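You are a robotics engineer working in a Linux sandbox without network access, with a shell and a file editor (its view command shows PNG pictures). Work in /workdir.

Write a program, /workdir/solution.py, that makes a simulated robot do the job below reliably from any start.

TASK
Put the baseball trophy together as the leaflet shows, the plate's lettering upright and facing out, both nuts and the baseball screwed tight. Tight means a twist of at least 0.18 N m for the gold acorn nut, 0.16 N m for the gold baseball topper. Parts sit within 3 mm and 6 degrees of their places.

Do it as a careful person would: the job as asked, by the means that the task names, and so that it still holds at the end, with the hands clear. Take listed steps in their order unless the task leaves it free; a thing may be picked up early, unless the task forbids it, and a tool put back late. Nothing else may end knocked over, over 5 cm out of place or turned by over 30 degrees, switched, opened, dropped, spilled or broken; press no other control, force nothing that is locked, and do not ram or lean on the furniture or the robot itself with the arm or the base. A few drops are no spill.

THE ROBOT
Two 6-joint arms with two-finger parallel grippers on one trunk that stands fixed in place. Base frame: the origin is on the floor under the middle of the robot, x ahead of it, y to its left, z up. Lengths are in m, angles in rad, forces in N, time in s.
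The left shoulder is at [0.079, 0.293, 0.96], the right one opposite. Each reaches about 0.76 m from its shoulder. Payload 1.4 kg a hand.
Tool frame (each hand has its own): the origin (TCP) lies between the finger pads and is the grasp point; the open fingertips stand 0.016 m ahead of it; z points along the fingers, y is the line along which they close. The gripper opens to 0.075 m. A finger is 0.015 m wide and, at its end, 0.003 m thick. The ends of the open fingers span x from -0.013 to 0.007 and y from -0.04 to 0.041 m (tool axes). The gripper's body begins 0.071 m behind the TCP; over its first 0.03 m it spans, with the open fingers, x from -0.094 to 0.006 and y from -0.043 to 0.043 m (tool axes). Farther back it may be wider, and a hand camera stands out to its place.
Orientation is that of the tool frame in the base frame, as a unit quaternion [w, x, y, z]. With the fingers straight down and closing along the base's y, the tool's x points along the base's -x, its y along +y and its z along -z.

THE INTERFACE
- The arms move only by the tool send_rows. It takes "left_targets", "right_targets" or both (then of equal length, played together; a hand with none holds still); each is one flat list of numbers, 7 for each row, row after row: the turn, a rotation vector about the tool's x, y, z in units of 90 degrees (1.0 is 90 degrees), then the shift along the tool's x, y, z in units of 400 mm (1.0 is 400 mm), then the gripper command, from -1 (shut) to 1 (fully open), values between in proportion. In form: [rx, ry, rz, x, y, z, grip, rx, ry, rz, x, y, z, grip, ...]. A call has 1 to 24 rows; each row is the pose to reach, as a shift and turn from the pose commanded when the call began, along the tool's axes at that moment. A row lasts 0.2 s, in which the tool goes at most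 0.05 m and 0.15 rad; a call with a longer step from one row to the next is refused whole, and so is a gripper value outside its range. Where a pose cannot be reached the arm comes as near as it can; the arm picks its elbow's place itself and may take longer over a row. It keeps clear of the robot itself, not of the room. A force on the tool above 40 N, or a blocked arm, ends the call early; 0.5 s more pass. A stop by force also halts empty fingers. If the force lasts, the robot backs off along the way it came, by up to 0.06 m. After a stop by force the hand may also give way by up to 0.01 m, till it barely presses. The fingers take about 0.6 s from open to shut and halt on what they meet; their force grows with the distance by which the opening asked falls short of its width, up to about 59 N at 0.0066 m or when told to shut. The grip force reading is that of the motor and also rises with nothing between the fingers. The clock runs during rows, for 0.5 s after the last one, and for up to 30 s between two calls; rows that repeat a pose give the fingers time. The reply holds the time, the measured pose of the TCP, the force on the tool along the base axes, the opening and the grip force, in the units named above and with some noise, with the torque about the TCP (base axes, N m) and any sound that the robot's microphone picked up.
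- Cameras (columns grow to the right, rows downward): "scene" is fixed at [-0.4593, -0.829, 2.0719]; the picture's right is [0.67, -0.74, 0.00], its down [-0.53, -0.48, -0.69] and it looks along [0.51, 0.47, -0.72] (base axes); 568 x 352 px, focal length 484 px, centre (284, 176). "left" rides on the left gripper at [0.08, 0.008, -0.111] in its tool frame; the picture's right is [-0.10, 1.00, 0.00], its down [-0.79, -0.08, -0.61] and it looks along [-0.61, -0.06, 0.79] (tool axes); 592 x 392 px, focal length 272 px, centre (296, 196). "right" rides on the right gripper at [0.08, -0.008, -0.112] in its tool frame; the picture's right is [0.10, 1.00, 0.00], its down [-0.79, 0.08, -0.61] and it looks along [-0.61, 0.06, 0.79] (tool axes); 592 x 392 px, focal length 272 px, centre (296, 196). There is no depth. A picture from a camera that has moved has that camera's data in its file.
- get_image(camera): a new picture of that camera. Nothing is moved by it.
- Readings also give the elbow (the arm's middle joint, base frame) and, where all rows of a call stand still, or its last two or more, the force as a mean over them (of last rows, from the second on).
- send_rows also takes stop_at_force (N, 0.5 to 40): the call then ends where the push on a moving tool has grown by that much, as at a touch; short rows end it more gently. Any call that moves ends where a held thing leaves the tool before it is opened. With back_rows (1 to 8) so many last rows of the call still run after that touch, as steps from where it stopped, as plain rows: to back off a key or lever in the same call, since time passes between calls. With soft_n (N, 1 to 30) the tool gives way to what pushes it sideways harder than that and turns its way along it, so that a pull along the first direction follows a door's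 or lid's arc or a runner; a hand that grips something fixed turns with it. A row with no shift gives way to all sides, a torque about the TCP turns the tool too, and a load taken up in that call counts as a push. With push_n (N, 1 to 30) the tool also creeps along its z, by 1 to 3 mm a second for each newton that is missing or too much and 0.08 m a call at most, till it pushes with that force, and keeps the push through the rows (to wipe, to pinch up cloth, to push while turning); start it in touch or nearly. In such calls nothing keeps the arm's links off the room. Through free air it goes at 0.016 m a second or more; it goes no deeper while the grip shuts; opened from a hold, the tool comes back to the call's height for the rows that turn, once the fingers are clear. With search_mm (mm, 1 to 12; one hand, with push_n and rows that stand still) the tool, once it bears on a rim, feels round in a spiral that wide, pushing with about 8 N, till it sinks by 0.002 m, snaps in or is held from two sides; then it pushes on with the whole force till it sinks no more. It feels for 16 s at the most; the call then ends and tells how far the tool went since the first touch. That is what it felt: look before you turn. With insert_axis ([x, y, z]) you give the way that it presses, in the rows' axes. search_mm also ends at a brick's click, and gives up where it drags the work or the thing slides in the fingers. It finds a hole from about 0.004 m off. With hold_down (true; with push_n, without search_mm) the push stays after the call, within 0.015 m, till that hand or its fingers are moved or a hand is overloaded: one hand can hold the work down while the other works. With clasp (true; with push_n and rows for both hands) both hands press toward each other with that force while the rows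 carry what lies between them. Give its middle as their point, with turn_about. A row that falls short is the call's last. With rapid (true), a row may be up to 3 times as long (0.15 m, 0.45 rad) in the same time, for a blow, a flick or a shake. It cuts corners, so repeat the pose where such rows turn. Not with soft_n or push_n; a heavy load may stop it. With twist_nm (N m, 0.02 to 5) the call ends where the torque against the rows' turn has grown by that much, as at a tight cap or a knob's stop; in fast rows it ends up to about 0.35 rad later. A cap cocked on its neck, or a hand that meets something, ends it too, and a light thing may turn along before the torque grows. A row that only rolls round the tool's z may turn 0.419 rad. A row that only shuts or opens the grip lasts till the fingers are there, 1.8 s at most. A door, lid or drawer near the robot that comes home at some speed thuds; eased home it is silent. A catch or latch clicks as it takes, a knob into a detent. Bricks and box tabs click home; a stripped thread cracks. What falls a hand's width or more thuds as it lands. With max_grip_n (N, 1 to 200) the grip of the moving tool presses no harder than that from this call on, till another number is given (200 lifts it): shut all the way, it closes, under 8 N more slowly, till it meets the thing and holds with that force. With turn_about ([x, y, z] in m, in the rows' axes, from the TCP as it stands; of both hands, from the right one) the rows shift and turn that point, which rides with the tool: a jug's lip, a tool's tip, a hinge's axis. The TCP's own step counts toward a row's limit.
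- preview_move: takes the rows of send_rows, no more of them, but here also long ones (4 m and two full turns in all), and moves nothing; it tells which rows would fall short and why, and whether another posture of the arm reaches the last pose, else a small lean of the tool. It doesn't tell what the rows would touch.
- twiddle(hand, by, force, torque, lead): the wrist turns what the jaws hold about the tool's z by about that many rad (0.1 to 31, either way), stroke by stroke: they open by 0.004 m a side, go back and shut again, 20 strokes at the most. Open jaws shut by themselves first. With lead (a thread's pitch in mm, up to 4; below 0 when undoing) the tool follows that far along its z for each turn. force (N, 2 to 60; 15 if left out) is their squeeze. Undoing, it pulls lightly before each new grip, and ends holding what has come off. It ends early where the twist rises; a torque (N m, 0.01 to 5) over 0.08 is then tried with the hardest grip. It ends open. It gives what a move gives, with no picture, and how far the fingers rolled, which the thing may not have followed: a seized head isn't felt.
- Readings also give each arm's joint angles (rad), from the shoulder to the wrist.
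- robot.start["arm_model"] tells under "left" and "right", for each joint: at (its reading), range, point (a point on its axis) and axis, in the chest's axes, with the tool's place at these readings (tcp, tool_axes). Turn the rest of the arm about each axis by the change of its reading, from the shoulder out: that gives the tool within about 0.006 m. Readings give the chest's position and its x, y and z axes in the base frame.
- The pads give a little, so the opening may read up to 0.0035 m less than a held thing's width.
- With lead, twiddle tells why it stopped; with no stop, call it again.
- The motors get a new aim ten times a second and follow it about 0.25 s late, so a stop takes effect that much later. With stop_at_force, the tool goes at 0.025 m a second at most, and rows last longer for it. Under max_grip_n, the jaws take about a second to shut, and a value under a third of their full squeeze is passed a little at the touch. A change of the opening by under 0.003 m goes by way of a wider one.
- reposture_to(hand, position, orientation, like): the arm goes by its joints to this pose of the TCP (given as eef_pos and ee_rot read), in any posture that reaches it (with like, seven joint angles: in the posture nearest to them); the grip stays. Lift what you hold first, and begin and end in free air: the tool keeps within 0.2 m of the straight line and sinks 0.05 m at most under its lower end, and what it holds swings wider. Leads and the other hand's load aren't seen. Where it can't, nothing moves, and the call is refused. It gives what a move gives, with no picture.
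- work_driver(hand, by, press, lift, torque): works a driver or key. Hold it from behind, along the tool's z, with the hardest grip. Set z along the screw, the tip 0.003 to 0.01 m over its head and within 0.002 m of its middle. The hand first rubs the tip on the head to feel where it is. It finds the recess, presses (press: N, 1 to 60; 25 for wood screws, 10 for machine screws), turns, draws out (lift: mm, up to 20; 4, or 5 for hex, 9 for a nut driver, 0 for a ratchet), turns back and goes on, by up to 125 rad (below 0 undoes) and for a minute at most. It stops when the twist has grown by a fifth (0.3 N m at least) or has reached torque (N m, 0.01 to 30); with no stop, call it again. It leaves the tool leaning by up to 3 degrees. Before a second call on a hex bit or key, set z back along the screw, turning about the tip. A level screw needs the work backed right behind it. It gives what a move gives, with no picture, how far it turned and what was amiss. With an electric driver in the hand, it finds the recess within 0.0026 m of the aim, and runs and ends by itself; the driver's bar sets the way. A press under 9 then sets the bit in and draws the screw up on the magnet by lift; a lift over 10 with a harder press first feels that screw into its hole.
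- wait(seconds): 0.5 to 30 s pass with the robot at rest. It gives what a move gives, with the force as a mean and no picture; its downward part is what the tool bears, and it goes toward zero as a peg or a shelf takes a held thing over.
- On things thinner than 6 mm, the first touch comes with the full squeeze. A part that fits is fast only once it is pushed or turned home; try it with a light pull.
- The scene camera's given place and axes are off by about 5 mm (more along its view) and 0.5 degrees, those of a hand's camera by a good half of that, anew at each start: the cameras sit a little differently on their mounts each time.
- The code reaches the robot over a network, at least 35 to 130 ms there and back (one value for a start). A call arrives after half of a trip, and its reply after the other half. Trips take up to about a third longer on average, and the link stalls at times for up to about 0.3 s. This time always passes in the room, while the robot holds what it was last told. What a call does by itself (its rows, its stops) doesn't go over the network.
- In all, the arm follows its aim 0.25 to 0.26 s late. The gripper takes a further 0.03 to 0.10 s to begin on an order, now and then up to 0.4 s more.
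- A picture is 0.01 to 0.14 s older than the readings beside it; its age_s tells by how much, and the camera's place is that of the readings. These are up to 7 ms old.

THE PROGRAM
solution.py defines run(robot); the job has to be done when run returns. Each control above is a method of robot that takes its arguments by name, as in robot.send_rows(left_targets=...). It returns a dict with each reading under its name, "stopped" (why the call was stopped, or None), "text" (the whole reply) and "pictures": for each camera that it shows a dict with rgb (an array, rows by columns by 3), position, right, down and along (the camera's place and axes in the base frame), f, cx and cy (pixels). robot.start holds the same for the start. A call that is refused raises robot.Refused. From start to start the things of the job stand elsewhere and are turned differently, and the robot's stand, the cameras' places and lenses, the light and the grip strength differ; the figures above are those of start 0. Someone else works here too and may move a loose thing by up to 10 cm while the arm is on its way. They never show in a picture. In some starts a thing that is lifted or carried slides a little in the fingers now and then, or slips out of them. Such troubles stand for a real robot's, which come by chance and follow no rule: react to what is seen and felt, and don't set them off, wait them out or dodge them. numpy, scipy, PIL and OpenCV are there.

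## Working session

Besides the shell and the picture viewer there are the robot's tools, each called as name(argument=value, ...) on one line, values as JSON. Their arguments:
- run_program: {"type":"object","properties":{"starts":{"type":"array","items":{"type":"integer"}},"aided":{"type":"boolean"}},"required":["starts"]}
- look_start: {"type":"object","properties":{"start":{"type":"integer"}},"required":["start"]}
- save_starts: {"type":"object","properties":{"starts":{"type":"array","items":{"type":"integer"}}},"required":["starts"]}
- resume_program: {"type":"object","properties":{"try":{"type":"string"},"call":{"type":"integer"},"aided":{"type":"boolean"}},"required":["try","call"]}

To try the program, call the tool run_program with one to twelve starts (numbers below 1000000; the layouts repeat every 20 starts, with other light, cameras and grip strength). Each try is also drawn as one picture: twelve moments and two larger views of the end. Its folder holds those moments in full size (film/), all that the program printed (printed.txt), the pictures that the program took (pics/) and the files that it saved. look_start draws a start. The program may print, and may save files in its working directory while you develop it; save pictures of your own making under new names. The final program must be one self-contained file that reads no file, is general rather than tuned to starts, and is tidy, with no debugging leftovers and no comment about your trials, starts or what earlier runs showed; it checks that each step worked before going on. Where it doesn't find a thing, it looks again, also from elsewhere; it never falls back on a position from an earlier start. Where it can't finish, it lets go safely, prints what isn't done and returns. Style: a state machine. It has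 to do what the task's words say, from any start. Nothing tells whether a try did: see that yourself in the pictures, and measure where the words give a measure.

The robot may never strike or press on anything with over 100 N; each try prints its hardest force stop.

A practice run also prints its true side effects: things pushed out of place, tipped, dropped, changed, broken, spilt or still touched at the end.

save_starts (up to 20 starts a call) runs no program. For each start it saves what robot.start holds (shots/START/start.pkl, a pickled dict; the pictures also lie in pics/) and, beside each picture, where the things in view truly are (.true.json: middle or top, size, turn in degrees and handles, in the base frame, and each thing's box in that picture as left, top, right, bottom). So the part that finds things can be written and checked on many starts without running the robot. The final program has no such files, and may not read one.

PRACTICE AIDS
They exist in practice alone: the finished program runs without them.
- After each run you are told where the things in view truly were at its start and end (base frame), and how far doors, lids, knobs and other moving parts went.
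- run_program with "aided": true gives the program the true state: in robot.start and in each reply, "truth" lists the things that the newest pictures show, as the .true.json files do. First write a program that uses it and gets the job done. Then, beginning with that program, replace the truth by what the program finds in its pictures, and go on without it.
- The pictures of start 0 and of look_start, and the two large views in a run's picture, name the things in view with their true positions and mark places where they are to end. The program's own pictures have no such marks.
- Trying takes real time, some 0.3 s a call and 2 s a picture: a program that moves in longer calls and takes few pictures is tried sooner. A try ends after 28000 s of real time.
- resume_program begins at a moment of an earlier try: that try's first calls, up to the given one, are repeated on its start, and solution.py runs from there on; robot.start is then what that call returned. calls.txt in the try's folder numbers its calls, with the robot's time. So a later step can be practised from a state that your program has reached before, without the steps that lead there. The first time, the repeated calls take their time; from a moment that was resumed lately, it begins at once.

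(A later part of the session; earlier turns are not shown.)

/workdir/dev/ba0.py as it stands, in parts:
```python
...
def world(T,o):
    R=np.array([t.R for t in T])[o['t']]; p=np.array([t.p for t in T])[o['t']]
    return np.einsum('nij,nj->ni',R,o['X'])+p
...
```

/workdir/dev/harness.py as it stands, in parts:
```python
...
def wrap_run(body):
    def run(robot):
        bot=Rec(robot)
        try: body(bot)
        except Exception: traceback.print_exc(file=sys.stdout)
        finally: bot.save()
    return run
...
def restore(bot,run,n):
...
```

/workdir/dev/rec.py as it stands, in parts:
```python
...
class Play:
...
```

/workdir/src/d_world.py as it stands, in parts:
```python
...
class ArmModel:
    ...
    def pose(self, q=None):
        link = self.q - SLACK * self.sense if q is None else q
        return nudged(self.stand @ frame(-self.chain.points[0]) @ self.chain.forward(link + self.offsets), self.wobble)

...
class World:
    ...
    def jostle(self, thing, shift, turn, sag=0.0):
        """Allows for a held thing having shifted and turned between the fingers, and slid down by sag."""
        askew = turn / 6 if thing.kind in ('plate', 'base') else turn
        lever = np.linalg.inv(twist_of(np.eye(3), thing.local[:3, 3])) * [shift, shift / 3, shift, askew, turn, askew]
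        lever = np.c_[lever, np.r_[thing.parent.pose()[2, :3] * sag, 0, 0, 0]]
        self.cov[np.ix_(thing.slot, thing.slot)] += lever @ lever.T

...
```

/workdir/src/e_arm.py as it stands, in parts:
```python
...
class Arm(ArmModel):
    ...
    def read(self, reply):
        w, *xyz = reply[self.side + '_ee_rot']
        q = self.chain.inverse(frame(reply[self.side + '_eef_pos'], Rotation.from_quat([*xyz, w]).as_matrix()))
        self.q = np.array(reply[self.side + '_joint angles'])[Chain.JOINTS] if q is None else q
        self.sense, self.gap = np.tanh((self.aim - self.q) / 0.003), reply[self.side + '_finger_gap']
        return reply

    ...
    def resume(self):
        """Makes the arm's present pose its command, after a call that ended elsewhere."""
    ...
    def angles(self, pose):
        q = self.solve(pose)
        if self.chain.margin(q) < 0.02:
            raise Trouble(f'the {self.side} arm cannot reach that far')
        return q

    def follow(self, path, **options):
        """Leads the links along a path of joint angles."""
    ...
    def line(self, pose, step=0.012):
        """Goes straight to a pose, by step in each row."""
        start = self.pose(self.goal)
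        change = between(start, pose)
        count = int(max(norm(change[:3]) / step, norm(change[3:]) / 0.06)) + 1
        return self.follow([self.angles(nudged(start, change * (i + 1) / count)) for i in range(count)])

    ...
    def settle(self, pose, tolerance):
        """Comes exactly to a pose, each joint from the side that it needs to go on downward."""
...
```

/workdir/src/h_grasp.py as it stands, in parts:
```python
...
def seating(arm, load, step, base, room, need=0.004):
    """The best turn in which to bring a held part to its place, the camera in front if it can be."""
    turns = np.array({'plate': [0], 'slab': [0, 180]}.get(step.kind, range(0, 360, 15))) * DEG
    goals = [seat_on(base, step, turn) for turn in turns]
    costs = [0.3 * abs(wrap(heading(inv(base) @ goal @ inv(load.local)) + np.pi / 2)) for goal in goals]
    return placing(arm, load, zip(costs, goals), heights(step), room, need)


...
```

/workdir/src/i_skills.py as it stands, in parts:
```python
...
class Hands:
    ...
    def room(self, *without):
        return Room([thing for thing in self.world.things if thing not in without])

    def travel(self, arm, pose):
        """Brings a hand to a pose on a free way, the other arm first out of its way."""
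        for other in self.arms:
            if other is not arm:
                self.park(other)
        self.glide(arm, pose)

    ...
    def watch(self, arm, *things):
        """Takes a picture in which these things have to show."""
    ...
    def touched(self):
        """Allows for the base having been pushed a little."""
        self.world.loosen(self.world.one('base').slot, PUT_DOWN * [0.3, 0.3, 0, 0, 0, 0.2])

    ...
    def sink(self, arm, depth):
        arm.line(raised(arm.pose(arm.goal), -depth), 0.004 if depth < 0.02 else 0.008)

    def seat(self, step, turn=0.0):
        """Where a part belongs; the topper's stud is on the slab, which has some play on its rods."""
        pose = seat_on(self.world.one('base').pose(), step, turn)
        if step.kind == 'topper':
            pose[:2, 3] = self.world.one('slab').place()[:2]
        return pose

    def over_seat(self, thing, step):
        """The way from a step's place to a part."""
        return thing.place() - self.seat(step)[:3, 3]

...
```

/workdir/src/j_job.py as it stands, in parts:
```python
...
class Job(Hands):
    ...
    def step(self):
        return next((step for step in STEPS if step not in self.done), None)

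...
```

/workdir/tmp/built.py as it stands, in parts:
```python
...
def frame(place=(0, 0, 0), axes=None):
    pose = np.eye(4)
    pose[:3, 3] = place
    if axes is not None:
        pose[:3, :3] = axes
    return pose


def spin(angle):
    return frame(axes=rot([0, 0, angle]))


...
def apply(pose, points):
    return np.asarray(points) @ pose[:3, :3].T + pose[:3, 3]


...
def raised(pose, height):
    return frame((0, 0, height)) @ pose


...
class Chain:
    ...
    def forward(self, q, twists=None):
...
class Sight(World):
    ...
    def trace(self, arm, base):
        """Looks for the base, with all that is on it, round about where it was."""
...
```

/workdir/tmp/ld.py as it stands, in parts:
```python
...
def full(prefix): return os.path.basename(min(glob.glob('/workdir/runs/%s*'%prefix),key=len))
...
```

run_program(starts=[22,25,13,12,24,34], aided=true)

```text
start 22: the program ran to its end; ended at 843 s after 558 calls; force stops 0; side effects: none; picture: runs/035_start22/film.png
truly, at the start (base frame, m): lettered plate middle [0.395, 0.182, 0.744], turned -93.0 degrees; gold foot ring middle [0.55, 0.197, 0.728], turned 13.0 degrees; red column middle [0.609, 0.155, 0.762], turned 140.0 degrees; gold foot ring middle [0.544, -0.179, 0.728], turned 35.0 degrees; red column middle [0.411, -0.41, 0.762], turned 146.0 degrees; marble top slab middle [0.479, -0.308, 0.733], turned -47.0 degrees; gold acorn nut middle [0.41, 0.305, 0.74], turned -108.0 degrees; gold acorn nut middle [0.375, -0.147, 0.74], turned 104.0 degrees; gold baseball topper middle [0.418, 0.418, 0.763], turned -67.0 degrees; marble trophy base middle [0.504, -0.021, 0.796], turned -93.0 degrees; slotted block middle [0.395, 0.182, 0.726], turned -93.0 degrees
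truly, at the end (base frame, m): lettered plate middle [0.308, 0.001, 0.766], turned -94.0 degrees; gold foot ring middle [0.55, 0.197, 0.728], turned 13.0 degrees; red column middle [0.609, 0.155, 0.762], turned 140.0 degrees; gold foot ring middle [0.544, -0.179, 0.728], turned 35.0 degrees; red column middle [0.411, -0.41, 0.762], turned 146.0 degrees; marble top slab middle [0.479, -0.308, 0.733], turned -47.0 degrees; gold acorn nut middle [0.41, 0.305, 0.74], turned -108.0 degrees; gold acorn nut middle [0.375, -0.147, 0.74], turned 104.0 degrees; gold baseball topper middle [0.418, 0.418, 0.763], turned -67.0 degrees; marble trophy base middle [0.338, -0.001, 0.796], turned -94.0 degrees; slotted block middle [0.391, 0.18, 0.726], turned -93.0 degrees
558 look l ba1.00 pl1.00 ri1.00 to0.95 sl1.00 nu1.00 
   over plate [0.  0.  0.5] lean 1.0

start 25: the program ran to its end; ended at 275 s after 170 calls; force stops 0; side effects: none; picture: runs/035_start25/film.png
truly, at the start (base frame, m): lettered plate middle [0.437, 0.12, 0.744], turned -113.0 degrees; gold foot ring middle [0.627, 0.099, 0.728], turned 66.0 degrees; red column middle [0.394, 0.033, 0.762], turned -94.0 degrees; gold foot ring middle [0.435, -0.231, 0.728], turned 61.0 degrees; red column middle [0.427, -0.421, 0.762], turned -115.0 degrees; marble top slab middle [0.336, -0.317, 0.733], turned 98.0 degrees; gold acorn nut middle [0.568, 0.049, 0.74], turned 107.0 degrees; gold acorn nut middle [0.55, -0.321, 0.74], turned -44.0 degrees; gold baseball topper middle [0.488, 0.237, 0.763], turned 100.0 degrees; slotted block middle [0.437, 0.12, 0.726], turned -113.0 degrees; marble trophy base middle [0.504, -0.092, 0.796], turned -93.0 degrees
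truly, at the end (base frame, m): lettered plate middle [0.303, -0.094, 0.766], turned -94.0 degrees; gold foot ring middle [0.627, 0.099, 0.728], turned 66.0 degrees; red column middle [0.394, 0.033, 0.762], turned -94.0 degrees; gold foot ring middle [0.435, -0.231, 0.728], turned 61.0 degrees; red column middle [0.427, -0.421, 0.762], turned -115.0 degrees; marble top slab middle [0.336, -0.317, 0.733], turned 98.0 degrees; gold acorn nut middle [0.568, 0.049, 0.74], turned 107.0 degrees; gold acorn nut middle [0.55, -0.321, 0.74], turned -44.0 degrees; gold baseball topper middle [0.488, 0.237, 0.763], turned 100.0 degrees; marble trophy base middle [0.334, -0.097, 0.796], turned -94.0 degrees; slotted block middle [0.433, 0.117, 0.726], turned -111.0 degrees; folded grey jeans middle [0.55, 0.678, 0.76], turned -92.0 degrees; folded grey jeans middle [0.558, 0.679, 0.733], turned -95.0 degrees
170 look r ba0.85 co0.97 sl1.00 bl0.78 pl0.92 nu0.97 
   over plate [ 0.  -0.3  0.2] lean 0.9

start 13: the program ran to its end; ended at 200 s after 120 calls; force stops 0; side effects: none; picture: runs/035_start13/film.png
truly, at the start (base frame, m): lettered plate middle [0.43, 0.02, 0.744], turned -124.0 degrees; gold foot ring middle [0.554, 0.127, 0.728], turned 21.0 degrees; red column middle [0.736, 0.123, 0.762], turned 53.0 degrees; gold foot ring middle [0.561, -0.292, 0.728], turned 52.0 degrees; red column middle [0.358, -0.255, 0.762], turned 61.0 degrees; marble top slab middle [0.494, -0.359, 0.733], turned -58.0 degrees; gold acorn nut middle [0.513, 0.066, 0.74], turned -63.0 degrees; gold acorn nut middle [0.644, -0.324, 0.74], turned 10.0 degrees; gold baseball topper middle [0.486, 0.313, 0.763], turned 172.0 degrees; slotted block middle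 [0.43, 0.02, 0.726], turned -124.0 degrees; marble trophy base middle [0.575, -0.091, 0.796], turned -93.0 degrees
truly, at the end (base frame, m): lettered plate middle [0.349, -0.179, 0.766], turned -93.0 degrees; gold foot ring middle [0.554, 0.127, 0.728], turned 21.0 degrees; red column middle [0.736, 0.123, 0.762], turned 53.0 degrees; gold foot ring middle [0.561, -0.292, 0.728], turned 52.0 degrees; red column middle [0.377, -0.421, 0.762], turned 30.0 degrees; marble top slab middle [0.494, -0.359, 0.733], turned -58.0 degrees; gold acorn nut middle [0.513, 0.066, 0.74], turned -63.0 degrees; gold acorn nut middle [0.644, -0.324, 0.74], turned 10.0 degrees; gold baseball topper middle [0.486, 0.313, 0.763], turned 172.0 degrees; marble trophy base middle [0.379, -0.181, 0.796], turned -93.0 degrees; slotted block middle [0.427, 0.018, 0.726], turned -124.0 degrees
120 look r ba0.98 bl0.76 pl0.83 nu1.00 ri1.00 co1.00 
   over plate [-0.2 -2.9  0.5] lean 1.2

start 12: the program ran to its end; ended at 299 s after 182 calls; force stops 0; side effects: none; picture: runs/035_start12/film.png
truly, at the start (base frame, m): lettered plate middle [0.59, 0.043, 0.744], turned -54.0 degrees; gold foot ring middle [0.463, 0.019, 0.728], turned 30.0 degrees; red column middle [0.651, 0.088, 0.762], turned -66.0 degrees; gold foot ring middle [0.463, -0.334, 0.728], turned 73.0 degrees; red column middle [0.435, -0.473, 0.762], turned -31.0 degrees; marble top slab middle [0.394, -0.594, 0.733], turned -8.0 degrees; gold acorn nut middle [0.568, 0.217, 0.74], turned 109.0 degrees; gold acorn nut middle [0.363, -0.316, 0.74], turned -54.0 degrees; gold baseball topper middle [0.371, -0.086, 0.763], turned 12.0 degrees; folded grey jeans middle [0.55, 0.607, 0.76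], turned -92.0 degrees; folded grey jeans middle [0.558, 0.608, 0.733], turned -95.0 degrees
truly, at the end (base frame, m): lettered plate middle [0.314, -0.162, 0.766], turned -93.0 degrees; gold foot ring middle [0.463, 0.019, 0.728], turned 30.0 degrees; red column middle [0.651, 0.088, 0.762], turned -66.0 degrees; gold foot ring middle [0.463, -0.334, 0.728], turned 73.0 degrees; red column middle [0.435, -0.473, 0.762], turned -31.0 degrees; marble top slab middle [0.394, -0.594, 0.733], turned -8.0 degrees; gold acorn nut middle [0.568, 0.217, 0.74], turned 109.0 degrees; gold acorn nut middle [0.363, -0.316, 0.74], turned -54.0 degrees; gold baseball topper middle [0.342, -0.425, 0.763], turned -49.0 degrees; marble trophy base middle [0.344, -0.163, 0.796], turned -94.0 degrees; folded grey jeans middle [0.55, 0.607, 0.76], turned -92.0 degrees; slotted block middle [0.585, 0.042, 0.726], turned -53.0 degrees; folded grey jeans middle [0.558, 0.608, 0.733], turned -95.0 degrees
182 look r ba0.94 bl0.91 pl0.70 ri1.00 ri1.00 
   over plate [0.7 0.5 0.2] lean 0.4

start 24: the program ran to its end; ended at 214 s after 124 calls; force stops 0; side effects: none; picture: runs/035_start24/film.png
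truly, at the start (base frame, m): lettered plate middle [0.444, 0.198, 0.744], turned -109.0 degrees; gold foot ring middle [0.625, 0.123, 0.728], turned 15.0 degrees; red column middle [0.505, 0.387, 0.762], turned -172.0 degrees; gold foot ring middle [0.508, -0.28, 0.728], turned 22.0 degrees; red column middle [0.433, -0.165, 0.762], turned 106.0 degrees; marble top slab middle [0.428, -0.444, 0.733], turned 28.0 degrees; gold acorn nut middle [0.468, 0.065, 0.74], turned -103.0 degrees; gold acorn nut middle [0.615, -0.241, 0.74], turned 86.0 degrees; gold baseball topper middle [0.653, 0.277, 0.763], turned -91.0 degrees; slotted block middle [0.444, 0.198, 0.726], turned -109.0 degrees
truly, at the end (base frame, m): lettered plate middle [0.33, -0.206, 0.766], turned -94.0 degrees; gold foot ring middle [0.625, 0.123, 0.728], turned 15.0 degrees; red column middle [0.505, 0.387, 0.762], turned -172.0 degrees; gold foot ring middle [0.508, -0.28, 0.728], turned 22.0 degrees; marble top slab middle [0.428, -0.444, 0.733], turned 28.0 degrees; gold acorn nut middle [0.468, 0.065, 0.74], turned -103.0 degrees; gold acorn nut middle [0.615, -0.241, 0.74], turned 86.0 degrees; gold baseball topper middle [0.653, 0.277, 0.763], turned -91.0 degrees; marble trophy base middle [0.36, -0.207, 0.796], turned -94.0 degrees; folded grey jeans middle [0.586, 0.713, 0.76], turned -92.0 degrees; slotted block middle [0.443, 0.198, 0.726], turned -109.0 degrees
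124 look r ba0.97 pl0.96 nu1.00 sl1.00 
   over plate [ 0.2  0.2 -0.3] lean 0.9

start 34: the program ran to its end; ended at 222 s after 150 calls; force stops 0; side effects: none; picture: runs/035_start34/film.png
truly, at the start (base frame, m): lettered plate middle [0.38, -0.01, 0.744], turned -125.0 degrees; gold foot ring middle [0.468, 0.028, 0.728], turned 58.0 degrees; red column middle [0.582, 0.138, 0.762], turned 50.0 degrees; gold foot ring middle [0.488, -0.342, 0.728], turned 34.0 degrees; red column middle [0.547, -0.401, 0.762], turned -170.0 degrees; marble top slab middle [0.385, -0.442, 0.733], turned -86.0 degrees; gold acorn nut middle [0.58, 0.024, 0.74], turned 67.0 degrees; gold acorn nut middle [0.574, -0.458, 0.74], turned 153.0 degrees; gold baseball topper middle [0.441, 0.284, 0.763], turned 88.0 degrees; slotted block middle [0.38, -0.01, 0.726], turned -125.0 degrees; marble trophy base middle [0.504, -0.162, 0.796], turned -93.0 degrees
truly, at the end (base frame, m): lettered plate middle [0.304, -0.182, 0.766], turned -93.0 degrees; gold foot ring middle [0.468, 0.028, 0.728], turned 58.0 degrees; red column middle [0.582, 0.138, 0.762], turned 50.0 degrees; gold foot ring middle [0.488, -0.342, 0.728], turned 34.0 degrees; red column middle [0.547, -0.401, 0.762], turned -170.0 degrees; marble top slab middle [0.385, -0.442, 0.733], turned -86.0 degrees; gold acorn nut middle [0.58, 0.024, 0.74], turned 67.0 degrees; gold acorn nut middle [0.574, -0.458, 0.74], turned 153.0 degrees; gold baseball topper middle [0.441, 0.284, 0.763], turned 88.0 degrees; marble trophy base middle [0.334, -0.185, 0.796], turned -93.0 degrees; slotted block middle [0.379, -0.01, 0.726], turned -125.0 degrees; folded grey jeans middle [0.55, 0.607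, 0.76], turned -92.0 degrees; folded grey jeans middle [0.558, 0.608, 0.733], turned -95.0 degrees
150 look r ba0.99 pl0.81 sl0.96 
   over plate [ 0.5 -0.3 -0.5] lean 0.8
```

```bash
cd /workdir/tmp; cat > t34.py <<'F'
from ld import *
# t34.py RUN: each press of the plate: hover estimate, error after the sink, true place
import re
run=full(sys.argv[1]); bot=Play(run); L=open('/workdir/runs/%s/trace.txt'%run).read().split('\n')
vec=lambda l,k=1:np.array(l.split('[')[k].split(']')[0].split(),float)
for i,l in enumerate(L[:-3]):
    if l.startswith('   over plate') and ' follow ' in L[i+1] and ' look ' in L[i+2] and L[i+3].startswith('   over'):
        n=int(L[i+2].split()[0]); tr=bot.log[n][2]['truth']
        b=[t for t in tr if KIND.get(t['name'])=='base']; p=[t for t in tr if KIND.get(t['name'])=='plate']
        if b and p:
            B=frame(b[0]['centre'])@spin((b[0]['yaw']+90)*DEG); t=apply(inv(B),p[0]['centre'])*1000+(30.3,0,30)
            print(n,'hover',vec(l),'err',vec(L[i+1]),vec(L[i+1],2),'F',vec(L[i+1],4),'est',vec(L[i+3]),L[i+3].split()[-1],'true',np.round(t,1),'tilt',p[0]['tilt'],'yaw',p[0]['yaw']-b[0]['yaw'],L[i+2].split('held')[1][:18])
F
for s in 22 25 13 12 24 34; do echo $s; python t34.py 035_start$s; done
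```

```text
22
90 hover [-1.1  1.1 14.7] err [-1.5  0.3  9.6] [-0.2 -0.1  0. ] F [-0. -1.  8.] est [-2.1  1.5 10.7] 0.6 true [-1.9  1.8 10. ] tilt 1 yaw -1.0  [23.2  0.1 28.6] 
117 hover [-2.1  1.4 15.9] err [-0.9  1.1  9.4] [-0.  -0.1  0.4] F [-2. -2.  9.] est [-2.   1.8  9.2] 0.4 true [-1.9  1.8  9. ] tilt 0 yaw 0.0  [23.   0.1 29.5] 
140 hover [ 0.3 -0.5 14.4] err [-1.1 -0.7  9.1] [-0.3 -0.1 -0.2] F [-0. -1.  8.] est [-3.   0.1  9.6] 0.2 true [-2.8 -0.3 10. ] tilt 2 yaw -1.0  [23.7  0.  31.9] 
164 hover [ 0.5 -1.1 12.7] err [0.5 1.5 4.4] [-0.2 -0.1  0.3] F [ 0. -2.  4.] est [-0.3  0.9  6.2] 0.1 true [0.2 0.9 8. ] tilt 1 yaw 0.0  [24.   0.1 33.1] 
187 hover [-1.7  2.6 13.8] err [-2.2  0.   7.4] [-0.4  0.1  0.2] F [-0. -1.  8.] est [-3.3  2.7  8.8] 0.2 true [-2.9  1.7  9. ] tilt 1 yaw 0.0  [23.   0.  32.5] 
213 hover [ 0.6 -0.6 15.7] err [-0.8 -0.1  9.2] [-0.3 -0.1 -0.1] F [-1. -2.  8.] est [-3.  -1.9  8.4] 0.3 true [-2.6 -2.3  9. ] tilt 1 yaw 0.0  [23.5  0.1 32.8] 
221 hover [ 2.   0.7 15.1] err [ 0.1 -1.   6.5] [ 0.  -0.1  0.1] F [-1. -4.  6.] est [0.2 0.8 6.6] 0.0 true [0.2 0.9 7. ] tilt 1 yaw 0.0  [23.4  0.1 32.6] 
244 hover [-1.9  1.5 15.1] err [-1.4 -0.9  8.4] [-0.4  0.3 -0. ] F [-1. -2.  8.] est [-4.4  1.3  8.2] 0.6 true [-3.8  0.6  9. ] tilt 1 yaw 0.0  [23.3  0.1 32.9] 
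270 hover [ 1.3 -1.4 15. ] err [-0.9 -0.2  8.3] [-0.1  0.2  0. ] F [ 0. -2.  8.] est [-2.3 -2.7  8.3] 0.5 true [-1.6 -3.2  9. ] tilt 1 yaw 0.0  [23.6  0.1 32.9] 
277 hover [ 0.2  3.6 15.2] err [1.  1.7 7.6] [ 0.2 -0.2 -0.1] F [-1. -2.  6.] est [1.1 5.5 6.6] 0.1 true [1.9 5.  8. ] tilt 1 yaw 0.0  [24.   0.1 33.4] 
305 hover [ 1.  -2.4 13.5] err [-1.9 -0.3  8.1] [-0.2  0.1  0.4] F [-2. -2.  8.] est [-3.5  0.5  9.7] 0.2 true [-2.8 -0.3 11. ] tilt 3 yaw 0.0  [23.4 -0.  35.3] 
330 hover [ 0.3  1.6 15.2] err [-1.1 -0.9  8.8] [-0.3  0.2  0. ] F [-1. -2.  8.] est [-2.9  0.1  9.1] 0.4 true [-1.8 -0.2 10. ] tilt 2 yaw 0.0  [23.1  0.  35.5] 
355 hover [-1.6 -0.2 14.2] err [-0.9  0.3  8.1] [-0.3  0.1 -0. ] F [-1. -2.  6.] est [-2.9  1.   9. ] 0.2 true [-2.8 -0.3 10. ] tilt 2 yaw 0.0  [23.4 -0.  35.6] 
381 hover [ 0.2 -0.7 14.3] err [-1.6 -0.2  7.6] [ 0.  -0.2  0. ] F [ 1. -2.  8.] est [-2.2 -0.7  9. ] 0.3 true [-1.7 -1.2 10. ] tilt 2 yaw 0.0  [23.3  0.  35.4] 
404 hover [-0.6  2.4 13.9] err [-1.4  0.   8.7] [-0.1  0.4 -0. ] F [-1. -2.  9.] est [-3.5  3.5 10. ] 0.9 true [-2.9  1.7 11. ] tilt 4 yaw 0.0  [23.2 -0.  38.3] 
428 hover [-0.  -2.4 14.7] err [-0.1 -0.4  8.3] [-0.1 -0.1  0.2] F [ 0. -1.  7.] est [-2.3 -2.2  9.1] 0.3 true [-1.6 -3.2 11. ] tilt 3 yaw 0.0  [23.7  0.  38.6] 
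436 hover [ 1.4  1.4 14.3] err [0.2 0.6 5.2] [ 0.1 -0.1  0.2] F [ 1. -1.  6.] est [0.3 2.2 5.9] 0.1 true [1.1 2.  7. ] tilt 3 yaw 0.0  [23.7 -0.  38.2] 
463 hover [-0.2  2.1 13.5] err [ 0.  -0.6  8.1] [-0.2  0.2  0.2] F [-0. -1.  8.] est [-3.   1.7  9.8] 0.2 true [-2.8  0.7 10. ] tilt 3 yaw 0.0  [23.  -0.1 37.9] 
486 hover [ 0.6 -2.6 14.1] err [-0.4  0.   8.2] [-0.2  0.1 -0.1] F [ 0. -2.  8.] est [-1.8 -3.   9.2] 0.6 true [-0.6 -3.2 10. ] tilt 3 yaw 0.0  [23.9  0.1 38.2] 
512 hover [ 0.6  3.7 13.9] err [-0.5  0.3  6.6] [-0.4 -0.  -0.1] F [-1. -2.  8.] est [-1.3  4.3  6.9] 0.3 true [-1.   2.8 10. ] tilt 1 yaw 0.0  [23.3  0.1 40. ] 
539 hover [ 0.7  0.5 14.2] err [ 0.9 -0.6  0.5] [-0.2 -0.1  0.2] F [0. 0. 1.] est [-0.4  0.4  0.9] 0.1 true [ 0.2 -0.1  2. ] tilt 2 yaw 0.0  [23.7 -0.  38.5] 
25
91 hover [-0.3  0.5 14.3] err [-0.3  1.   8.8] [ 0.2  0.2 -0.2] F [-1. -3. 10.] est [-1.9  1.9  9.4] 0.3 true [-1.9  1.8  9. ] tilt 1 yaw 0.0  [15.3 -0.1 33.6] 
112 hover [-0.3 -0.3 13.4] err [-0.4  0.8  8.1] [-0.  -0.  -0.1] F [-1. -4. 11.] est [-1.5  1.6 10.6] 0.1 true [-1.9  1.8  9. ] tilt 1 yaw 0.0  [14.5 -0.1 32.9] 
135 hover [-0.6 -0.6 14.3] err [-0.1  0.7  9.3] [-0.  -0.  -0.4] F [-1. -4. 12.] est [-2.6  1.9  9.7] 0.2 true [-2.9  1.7  9. ] tilt 1 yaw 0.0  [14.8 -0.2 34.1] 
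160 hover [-0.1 -1.  13. ] err [0.4 0.6 0.2] [-0.3 -0.1 -0.2] F [1. 1. 2.] est [-0.2 -0.3  1.9] 0.5 true [-0.8  0.8  1. ] tilt 1 yaw 0.0  [15.2 -0.2 34.1] 
13
113 hover [-0.5  0.4 14. ] err [-0.5  0.7  0.9] [ 0.2 -0.1  0.1] F [ 1. -1.  2.] est [-0.1 -1.   1. ] 0.3 true [-0.8  0.4  1. ] tilt 0 yaw 0.0  [13.4 -0.3 33.7] 
12
110 hover [ 0.7  1.2 13.3] err [-0.8 -0.3  6.9] [-0.2  0.2  0. ] F [ 1. -1.  7.] est [-1.7 -2.2  8.7] 0.5 true [-1.6 -2.2 10. ] tilt 1 yaw 1.0  [16.1 -0.1 37.8] 
135 hover [-0.4 -1.8 16.4] err [-0.6 -0.4  8.6] [-0.1  0.2  0.2] F [1. 0. 6.] est [-0.7 -2.1  6.5] 0.2 true [-0.6 -2.2  8. ] tilt 0 yaw 1.0  [16.2 -0.1 38.7] 
149 hover [-0.6 -0.9 15.3] err [-0.5 -0.8  7.8] [ 0.  -0.2  0.1] F [ 2. -0.  5.] est [-0.9 -2.   7.2] 0.2 true [-0.6 -2.2  8. ] tilt 0 yaw 1.0  [15.7 -0.1 38.3] 
173 hover [ 2.  -1.9 11.7] err [-0.5  1.6  0.1] [0.4 0.2 0. ] F [1. 0. 1.] est [-0.3 -0.7  3.1] 0.4 true [ 0.3 -1.1  4. ] tilt 1 yaw 1.0  [15.6 -0.2 38.2] 
24
115 hover [ 0.   1.3 12.2] err [-0.3  0.8 -1. ] [ 0.5  0.2 -0.1] F [-0.  2.  2.] est [-0.4 -0.5  0.7] 0.6 true [ 0.3 -1.1  1. ] tilt 1 yaw 1.0  [19.1 -0.2 32.1] 
34
84 hover [ 0.1 -0.1 13.8] err [0.2 1.8 7. ] [ 0.3 -0.3  0.1] F [-2. -3. 10.] est [-1.1  2.   8.4] 0.4 true [-0.9  2.4  9. ] tilt 0 yaw 0.0  [14.3 -0.2 35.3] 
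102 hover [-0.6  0.3 13.2] err [-0.7  1.1  6.7] [0.3 0.2 0.1] F [-3. -2. 12.] est [-3.   1.5  8.9] 0.4 true [-2.9  2.3  9. ] tilt 0 yaw 0.0  [14.2 -0.2 35.1] 
120 hover [-1.2 -0.9 13.1] err [0.4 0.4 6.8] [ 0.4 -0.1 -0.2] F [-2. -2. 11.] est [-2.1  1.1  8.9] 0.3 true [-1.9  2.3  9. ] tilt 0 yaw 0.0  [14.2 -0.2 35.1] 
137 hover [ 1.2 -0.6 14.3] err [1.  1.3 1. ] [ 0.2 -0.5  0.3] F [1. 0. 2.] est [0.2 0.1 2.4] 0.4 true [0.2 1.4 1. ] tilt 0 yaw 0.0  [13.9 -0.2 34.2] Traceback (most recent call last):
  File "/workdir/tmp/t34.py", line 12, in <module>
    print(n,'hover',vec(l),'err',vec(L[i+1]),vec(L[i+1],2),'F',vec(L[i+1],4),'est',vec(L[i+3]),L[i+3].split()[-1],'true',np.round(t,1),'tilt',p[0]['tilt'],'yaw',p[0]['yaw']-b[0]['yaw'],L[i+2].split('held')[1][:18])
                                                                                                                                                                                         ~~~~~~~~~~~~~~~~~~~~^^^
IndexError: list index out of range
Traceback (most recent call last):
  File "/workdir/tmp/t34.py", line 12, in <module>
    print(n,'hover',vec(l),'err',vec(L[i+1]),vec(L[i+1],2),'F',vec(L[i+1],4),'est',vec(L[i+3]),L[i+3].split()[-1],'true',np.round(t,1),'tilt',p[0]['tilt'],'yaw',p[0]['yaw']-b[0]['yaw'],L[i+2].split('held')[1][:18])
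                                                                                                                                                                                         ~~~~~~~~~~~~~~~~~~~~^^^
IndexError: list index out of range
Traceback (most recent call last):
  File "/workdir/tmp/t34.py", line 12, in <module>
    print(n,'hover',vec(l),'err',vec(L[i+1]),vec(L[i+1],2),'F',vec(L[i+1],4),'est',vec(L[i+3]),L[i+3].split()[-1],'true',np.round(t,1),'tilt',p[0]['tilt'],'yaw',p[0]['yaw']-b[0]['yaw'],L[i+2].split('held')[1][:18])
                                                                                                                                                                                         ~~~~~~~~~~~~~~~~~~~~^^^
IndexError: list index out of range
Traceback (most recent call last):
  File "/workdir/tmp/t34.py", line 12, in <module>
    print(n,'hover',vec(l),'err',vec(L[i+1]),vec(L[i+1],2),'F',vec(L[i+1],4),'est',vec(L[i+3]),L[i+3].split()[-1],'true',np.round(t,1),'tilt',p[0]['tilt'],'yaw',p[0]['yaw']-b[0]['yaw'],L[i+2].split('held')[1][:18])
                                                                                                                                                                                         ~~~~~~~~~~~~~~~~~~~~^^^
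IndexError: list index out of range
```

```bash
cd /workdir; grep '^==' runs/035_start22/trace.txt | head -9; cat > dev/plate_exp.py <<'F'
from tracing import *
def truth(bot):
    tr=bot.truth; b=[t for t in tr if KIND.get(t['name'])=='base']; p=[t for t in tr if KIND.get(t['name'])=='plate']
    if not (b and p): return None
    B=frame(b[0]['centre'])@spin((b[0]['yaw']+90)*DEG); return np.round(apply(inv(B),p[0]['centre'])*1000+(30.3,0,30),1),p[0]['tilt']
def experiment(bot,run,ck,methods,offsets):
    job=restore(bot,run,ck); arm,step,base,thing=job.plan.arm,job.step(),job.world.one('base'),job.thing
    plan=seating(arm,thing,step,base.pose(),job.room(thing),need=0); job.travel(arm,raised(plan.tool,0.02))
    def show(tag):
        job.world.jostle(thing,0.1*MM,0.2*DEG); job.touched(); job.watch(arm)
        print('   ',tag,np.round(job.over_seat(thing,step)*1000,1),truth(bot),np.round(bot.last[arm.side+'_force']),end='')
    for off in offsets:
        for name,method in methods.items():
            for _ in range(2):
                job.watch(arm); over=job.seat(step)@frame((off[0]*MM,off[1]*MM,0.013)); arm.settle(over@inv(thing.local),0.001)
            top=arm.pose(arm.goal); print(name,off,end='')
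            method(job,arm,thing,step,show); print()
            arm.trim=np.zeros(6); arm.line(frame((*arm.pose()[:2,3],top[2,3]+0.004),top[:3,:3]))
def builtin(job,arm,thing,step,show):
    job.sink(arm,0.007); show('landed')
    down=(arm.chain.forward(arm.aim)[:3,:3].T@[0,0,-1.]).tolist()
    r=arm.read(arm.robot.send_rows(**{arm.side+'_targets':[0,0,0,0,0,0,-1.]*3},push_n=8,search_mm=8,insert_axis=down))
    print(' ',[l for l in r['text'].split('\n') if not l.startswith(('left','right','time','chest','truth'))],end='')
    show('after'); arm.resume()
def wiggle(depth,radius,turns=2):
    def method(job,arm,thing,step,show):
        job.sink(arm,depth); show('landed'); start=arm.pose(arm.goal); n=11*turns
        arm.follow([arm.angles(frame((radius*np.sin(np.pi*i/n)**0.5*np.cos(2*np.pi*i/11),radius*np.sin(np.pi*i/n)**0.5*np.sin(2*np.pi*i/11),0))@start) for i in range(1,n)]+[arm.goal])
        job.sink(arm,0.014-depth); show('after')
    return method
F
cat > solution.py <<'F'
import sys; sys.path.insert(0,'/workdir/dev')
from plate_exp import *
def body(bot):
    experiment(bot,'035_start22',61,dict(builtin=builtin,w9_4=wiggle(0.009,0.004),w9_7=wiggle(0.009,0.007)),[(2,-1),(-2,2.5)])
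run=wrap_run(body)
F
```

```text
== 0 survey
== 25 choose
== 25 relocate
== 25 fetch base right [ 0.5  -0.02] tilt 30 haul [0.34 0.  ]
== 37 haul
== 53 choose
== 53 fetch plate right [0.4  0.18] tilt 34 mount [0.31 0.  ]
== 65 mount
== 278 recover
```

```bash
cd /workdir; ls; wc -l src/*.py; cat solution.py; cat dev/plate_exp.py; cat tmp/full.sh tmp/res.sh
```

```text
__pycache__
bak
dev
pics
runs
shots
solution.py
src
start0
tmp
  171 src/a_geometry.py
  110 src/b_shapes.py
  251 src/c_view.py
  187 src/d_world.py
  119 src/e_arm.py
   85 src/f_plan.py
  179 src/g_sight.py
  252 src/h_grasp.py
  250 src/i_skills.py
  260 src/j_job.py
 1864 total
import sys; sys.path.insert(0,'/workdir/dev')
from plate_exp import *
def body(bot):
    experiment(bot,'035_start22',61,dict(builtin=builtin,w9_4=wiggle(0.009,0.004),w9_7=wiggle(0.009,0.007)),[(2,-1),(-2,2.5)])
run=wrap_run(body)
from tracing import *
def truth(bot):
    tr=bot.truth; b=[t for t in tr if KIND.get(t['name'])=='base']; p=[t for t in tr if KIND.get(t['name'])=='plate']
    if not (b and p): return None
    B=frame(b[0]['centre'])@spin((b[0]['yaw']+90)*DEG); return np.round(apply(inv(B),p[0]['centre'])*1000+(30.3,0,30),1),p[0]['tilt']
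def experiment(bot,run,ck,methods,offsets):
    job=restore(bot,run,ck); arm,step,base,thing=job.plan.arm,job.step(),job.world.one('base'),job.thing
    plan=seating(arm,thing,step,base.pose(),job.room(thing),need=0); job.travel(arm,raised(plan.tool,0.02))
    def show(tag):
        job.world.jostle(thing,0.1*MM,0.2*DEG); job.touched(); job.watch(arm)
        print('   ',tag,np.round(job.over_seat(thing,step)*1000,1),truth(bot),np.round(bot.last[arm.side+'_force']),end='')
    for off in offsets:
        for name,method in methods.items():
            for _ in range(2):
                job.watch(arm); over=job.seat(step)@frame((off[0]*MM,off[1]*MM,0.013)); arm.settle(over@inv(thing.local),0.001)
            top=arm.pose(arm.goal); print(name,off,end='')
            method(job,arm,thing,step,show); print()
            arm.trim=np.zeros(6); arm.line(frame((*arm.pose()[:2,3],top[2,3]+0.004),top[:3,:3]))
def builtin(job,arm,thing,step,show):
    job.sink(arm,0.007); show('landed')
    down=(arm.chain.forward(arm.aim)[:3,:3].T@[0,0,-1.]).tolist()
    r=arm.read(arm.robot.send_rows(**{arm.side+'_targets':[0,0,0,0,0,0,-1.]*3},push_n=8,search_mm=8,insert_axis=down))
    print(' ',[l for l in r['text'].split('\n') if not l.startswith(('left','right','time','chest','truth'))],end='')
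    show('after'); arm.resume()
def wiggle(depth,radius,turns=2):
    def method(job,arm,thing,step,show):
        job.sink(arm,depth); show('landed'); start=arm.pose(arm.goal); n=11*turns
        arm.follow([arm.angles(frame((radius*np.sin(np.pi*i/n)**0.5*np.cos(2*np.pi*i/11),radius*np.sin(np.pi*i/n)**0.5*np.sin(2*np.pi*i/11),0))@start) for i in range(1,n)]+[arm.goal])
        job.sink(arm,0.014-depth); show('after')
    return method
#!/bin/bash
cat > /workdir/solution.py <<F
import sys; sys.path.insert(0,'/workdir/dev')
from tracing import *
def body(bot):
    drive(bot,Job(bot))
run=wrap_run(body)
F
#!/bin/bash
# res.sh RUNPREFIX CALL [until-expression]
r=$(basename $(ls -d /workdir/runs/$1* | head -1))
cat > /workdir/solution.py <<F
import sys; sys.path.insert(0,'/workdir/dev')
from tracing import *
def body(bot):
    drive(bot,restore(bot,'$r',$2),until=lambda job:${3:-False})
run=wrap_run(body)
F
echo $r; ls /workdir/runs/$r/ck_* | sed 's/.*ck_//;s/.pkl//' | sort -n | tr '\n' ' '
```

```bash
cd /workdir; cp -r src bak/src_5; cat src/a_geometry.py src/b_shapes.py
```

```text
"""Puts the baseball trophy together.

A Kalman filter fits the outlines of the parts to the pictures of the hand
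cameras.  It tracks where the parts are, how a part sits in the fingers and how
far the arms truly are from their readings.  A state machine (class Job) draws
the base near enough to be worked on from straight above, and then mounts the
parts in the leaflet's order.  Shapes are given in mm, all else in m and rad.
"""
import copy
import itertools
from collections import Counter, namedtuple
from contextlib import suppress

import cv2
import numpy as np
from scipy.spatial import ConvexHull, cKDTree
from scipy.spatial.transform import Rotation

MM = 0.001
DEG = np.pi / 180
TOP = 0.72  # height given to the table top; the filter shifts the arms to suit
CHANCE = np.random.default_rng(0)


class Trouble(Exception):
    """A step did not work as planned."""


class Resisted(Trouble):
    """A turn was stopped by the torque against it."""


# ---------------------------------------------------------------- geometry

def rot(vector):
    return cv2.Rodrigues(np.asarray(vector, float))[0]


def rotvec(matrix):
    return Rotation.from_matrix(matrix[:3, :3]).as_rotvec()


def frame(place=(0, 0, 0), axes=None):
    pose = np.eye(4)
    pose[:3, 3] = place
    if axes is not None:
        pose[:3, :3] = axes
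    return pose


def spin(angle):
    return frame(axes=rot([0, 0, angle]))


def inv(pose):
    return frame(-pose[:3, 3] @ pose[:3, :3], pose[:3, :3].T)


def apply(pose, points):
    return np.asarray(points) @ pose[:3, :3].T + pose[:3, 3]


def nudged(pose, change):
    """The pose shifted and turned about its own origin, in its parent's axes."""
    return frame(pose[:3, 3] + change[:3], rot(change[3:]) @ pose[:3, :3])


def between(a, b):
    """The change that nudges pose a to pose b."""
    return np.r_[b[:3, 3] - a[:3, 3], rotvec(b[:3, :3] @ a[:3, :3].T)]


def raised(pose, height):
    return frame((0, 0, height)) @ pose


def heading(pose):
    return np.arctan2(pose[1, 0], pose[0, 0])


def lean(pose):
    return np.arccos(np.clip(pose[2, 2], -1, 1))


def wrap(angle):
    return (angle + np.pi) % (2 * np.pi) - np.pi


def norm(vector):
    return np.linalg.norm(vector, axis=-1)


def twist_of(axes, origin):
    """Maps a shift and a turn about origin, in these axes, to a world twist."""
    return np.block([[axes, np.cross(origin, axes.T).T], [np.zeros((3, 3)), axes]])


def pointing(yaw, tilt=0.0, roll=0.0):
    """A tool that points down, leans by tilt toward yaw and is rolled."""
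    return frame(axes=rot([0, 0, yaw]) @ rot([0, -tilt, 0]) @ rot([0, 0, roll]) @ np.diag([-1.0, 1, -1]))


class Chain:
    """The kinematics of one arm as its motors read them."""

    JOINTS = [0, 1, 3, 4, 5, 6]

    def __init__(self, start, side):
        model = start['arm_model'][side]
        chest = frame(start['chest position'], np.array(start['chest axes']).T)
        self.at, self.range, points, axes = (
            np.array(model[key])[self.JOINTS] for key in ('at', 'range', 'point', 'axis'))
        self.points = apply(chest, points)
        self.axes = axes / norm(axes)[:, None] @ chest[:3, :3].T
        self.home = frame(apply(chest, model['tcp']),
                          Rotation.from_matrix(chest[:3, :3] @ np.array(model['tool_axes']).T).as_matrix())
        self.shoulder = self.points[0, :2]
        wrist = self.points[5] + self.axes[5] * ((self.points[4] - self.points[5]) @ self.axes[5])
        self.wrist = apply(inv(self.home), wrist)
        self.bearing = np.arctan2(-self.axes[1, 0], self.axes[1, 1])
        flat = [self.in_plane(p - self.points[0], self.bearing) for p in (*self.points[1:4], wrist)]
        self.root, self.links = flat[0], np.diff(flat)
        self.wrist_at = self.wrist_angles(self.home, self.bearing)
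        fingers = self.home[:3, 2]
        self.senses = np.sign([self.axes[0, 2], 1, 1, 1,
                               self.axes[1] @ np.cross(self.axes[4], fingers), self.axes[5] @ fingers])

    @staticmethod
    def in_plane(vector, bearing):
        return complex(vector[0] * np.cos(bearing) + vector[1] * np.sin(bearing), vector[2])

    @staticmethod
    def wrist_angles(pose, bearing):
        axes = rot([0, 0, -bearing]) @ pose[:3, :3]
        x, y, z = axes[:, 2]
        return np.array([np.arctan2(-x, -z), np.arccos(np.clip(-y, -1, 1)), np.arctan2(axes[1, 0], axes[1, 1])])

    def forward(self, q, twists=None):
        pose = np.eye(4)
        for i, (axis, point) in enumerate(zip(self.axes, self.points)):
            if twists is not None:
                along = pose[:3, :3] @ axis
                twists[:, i] = np.r_[np.cross(apply(pose, point), along), along]
            turn = rot(axis * (q[i] - self.at[i]))
            pose = pose @ frame(point - turn @ point, turn)
        return pose @ self.home

    def twists(self, q):
        twists = np.zeros((6, 6))
        self.forward(q, twists)
        return twists

    def inverse(self, pose):
        """The joint angles for a pose, elbow up, or None where it is too far."""
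        wrist = apply(pose, self.wrist) - self.points[0]
        bearing = np.arctan2(wrist[1], wrist[0])
        pitch, swing, roll = wrap(self.wrist_angles(pose, bearing) - self.wrist_at)
        upper, fore, last = self.links
        span = self.in_plane(wrist, bearing) - last * np.exp(-1j * pitch) - self.root
        cosine = (abs(upper) ** 2 + abs(span) ** 2 - abs(fore) ** 2) / (2 * abs(upper) * abs(span))
        if abs(cosine) >= 1:
            return None
        elbow = span / abs(span) * abs(upper) * np.exp(1j * np.arccos(cosine))
        first, second = -np.angle(elbow / upper), -np.angle((span - elbow) / fore)
        q = self.at + self.senses * [bearing - self.bearing, first, second - first, pitch - second, swing, roll]
        middle = self.range.mean(1)
        return middle + wrap(q - middle)

    def margin(self, q):
        """How far the joints are from their stops, in rad."""
        return -1.0 if q is None else min((q - self.range[:, 0]).min(), (self.range[:, 1] - q).min())
from a_geometry import *
# ------------------------------------------------------------------ shapes

TABLE, GOLD, RED, STONE, DARK, WOOD, STEEL, BLACK, GLEAM = range(9)  # gleam is gold in front of the dark holder


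class Piece:
    """A convex piece of one colour; traced tells if its outline is measured."""

    def __init__(self, corners, colour, traced=True, coarse=None):
        self.corners, self.colour, self.traced = np.array(corners, float) * MM, colour, traced
        hull = ConvexHull(self.corners if coarse is None else np.array(coarse) * MM)
        self.planes = np.unique(np.round(hull.equations, 6), axis=0)
        self.middle = (self.corners.min(0) + self.corners.max(0)) / 2
        self.radius = norm(self.corners - self.middle).max()
        self.faces = hull.points[hull.simplices]

    def skin(self):
        """Points spread over the surface."""
        steps = int(self.radius / 0.0025) + 2
        weights = [(a, b, steps - a - b) for a in range(steps + 1) for b in range(steps + 1 - a)]
        points = (np.array(weights) / steps @ self.faces).reshape(-1, 3)
        return points[np.unique(np.round(points / 0.005), axis=0, return_index=True)[1]]


def box(xs, ys, zs, colour, traced=True):
    return Piece(list(itertools.product(xs, ys, zs)), colour, traced)


def lathe(profile, colour, at=(0, 0), traced=True):
    def corners(count):
        return [(at[0] + r * np.cos(a), at[1] + r * np.sin(a), z)
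                for r, z in profile for a in np.arange(count) * 2 * np.pi / count]
    return Piece(corners(48), colour, traced, corners(16))


def both(half):
    return -half, half


def finger(side):
    tip = [(x, y, 14.5) for x in (6.1, -4.7) for y in (0, 2.7)]
    knee = [(6.1, 0, -10.2), (6.1, 7.1, -10.2), (-28.1, 0, -10.2), (-28.1, 2.7, -10.2)]
    root = [(x, y, -54) for x in (7, -72) for y in (0, 25)]
    palm = [(x, y, z) for x in (7, -95) for y in (0, 25) for z in (-48, -64)]
    return [Piece([(x, side * y, z) for x, y, z in corners], BLACK, traced)
            for corners, traced in ((tip + knee, True), (knee + root, False), (palm, False))]


SHAPES = {
    'base': [box(both(95), both(42), (0, 24), STONE), box(both(41), (-38.3, -22.3), (24, 34), DARK)]
    + [lathe([(3, 24), (3, 149.5), (2, 150.5)], STEEL, (x, 9.5)) for x in both(62)],
    'block': [box(both(45), both(22), (0, 12.7), WOOD)],
    'plate': [box(both(35), both(1.5), (39.5, 40), GOLD), box((-35, -34.5), both(1.5), (0, 40), GOLD),
              box((34.5, 35), both(1.5), (0, 40), GOLD), box(both(34.5), both(1.5), (0, 39.5), BLACK, traced=False)],
    'ring': [lathe([(21, 0), (21, 7.5), (16.5, 15.6)], GOLD)],
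    'column': [lathe([(14.8, 0), (14.8, 85)], RED)],
    'slab': [box(both(85), both(26), (0, 12), STONE), lathe([(3, 12), (3, 26)], STEEL, traced=False)],
    'nut': [lathe([(13.2, 0), (13.2, 16), (9, 21)], GOLD), lathe([(9, 21), (9.5, 26), (0.5, 40.5)], GOLD)],
    'topper': [lathe([(19.6, 0), (19.6, 9.6), (7.4, 24)], GOLD), lathe([(7.4, 24), (7.4, 36)], GOLD, traced=False),
               lathe([(27 * np.sin(a), 59.7 - 27 * np.cos(a)) for a in np.linspace(0.2, 3.05, 15)], GOLD)],
    'left finger': finger(1),
    'right finger': finger(-1),
    'palm': [box((-95, 7), both(45), (-88, -62), BLACK, False), box((-95, -14), both(30), (-200, -88), BLACK, False)],
    'camera': [box((70, 108), both(24), (-140, -102), BLACK, False), box((0, 75), both(14), (-128, -115), BLACK, False)],
    'wrist': [box((-100, 0), both(30), both(30), BLACK, False)],
}
ROUND = ('ring', 'column', 'nut', 'topper')
THREADS = {'nut': 6 * MM, 'topper': 4 * MM}  # how far each runs down its thread, by a millimetre a turn
COUNTS = {'base': 1, 'block': 1, 'slab': 1, 'column': 2, 'topper': 1, 'ring': 2, 'nut': 2}

# Where each kind is held: the place on it, how far ahead of the TCP, and its width there.
Hold = namedtuple('Hold', 'place depth width')
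HOLDS = {
    'base': Hold((0, -30.3, 30.3), 11, 16),
    'plate': Hold((0, 0, 29), 9, 3),
    'ring': Hold((0, 0, 5.5), 11.5, 42),
    'column': Hold((0, 0, 58), 3, 30),
    'slab': Hold((0, 0, 17.5), 11, 6),
    'nut': Hold((0, 0, 9.5), 10, 26),
    'topper': Hold((0, 0, 59.7), 0, 54),
}


class Thing:
    """Something with a shape and a pose in its parent (None, an arm or a thing)."""

    def __init__(self, kind, pose=None, parent=None):
        self.kind, self.pieces, self.local, self.parent = kind, SHAPES[kind], pose, parent
        self.slot, self.doubted = None, False

    def pose(self):
        return self.local if self.parent is None else self.parent.pose() @ self.local

    def place(self):
        return self.pose()[:3, 3]

    def change(self, delta):
        self.local = nudged(self.local, delta)

    def twists(self, size):
        """How the world pose moves with each state of the filter."""
        twists = np.zeros((6, size)) if self.parent is None else self.parent.twists(size)
        if self.slot is not None:
            axes = np.eye(3) if self.parent is None else self.parent.pose()[:3, :3]
            own = twist_of(axes, self.place())
            if self.kind in ROUND:
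                own[:, 3:] -= np.outer(own[:, 3:] @ self.local[:3, 2], self.local[:3, 2])
            twists[:, self.slot] = own
        return twists
```

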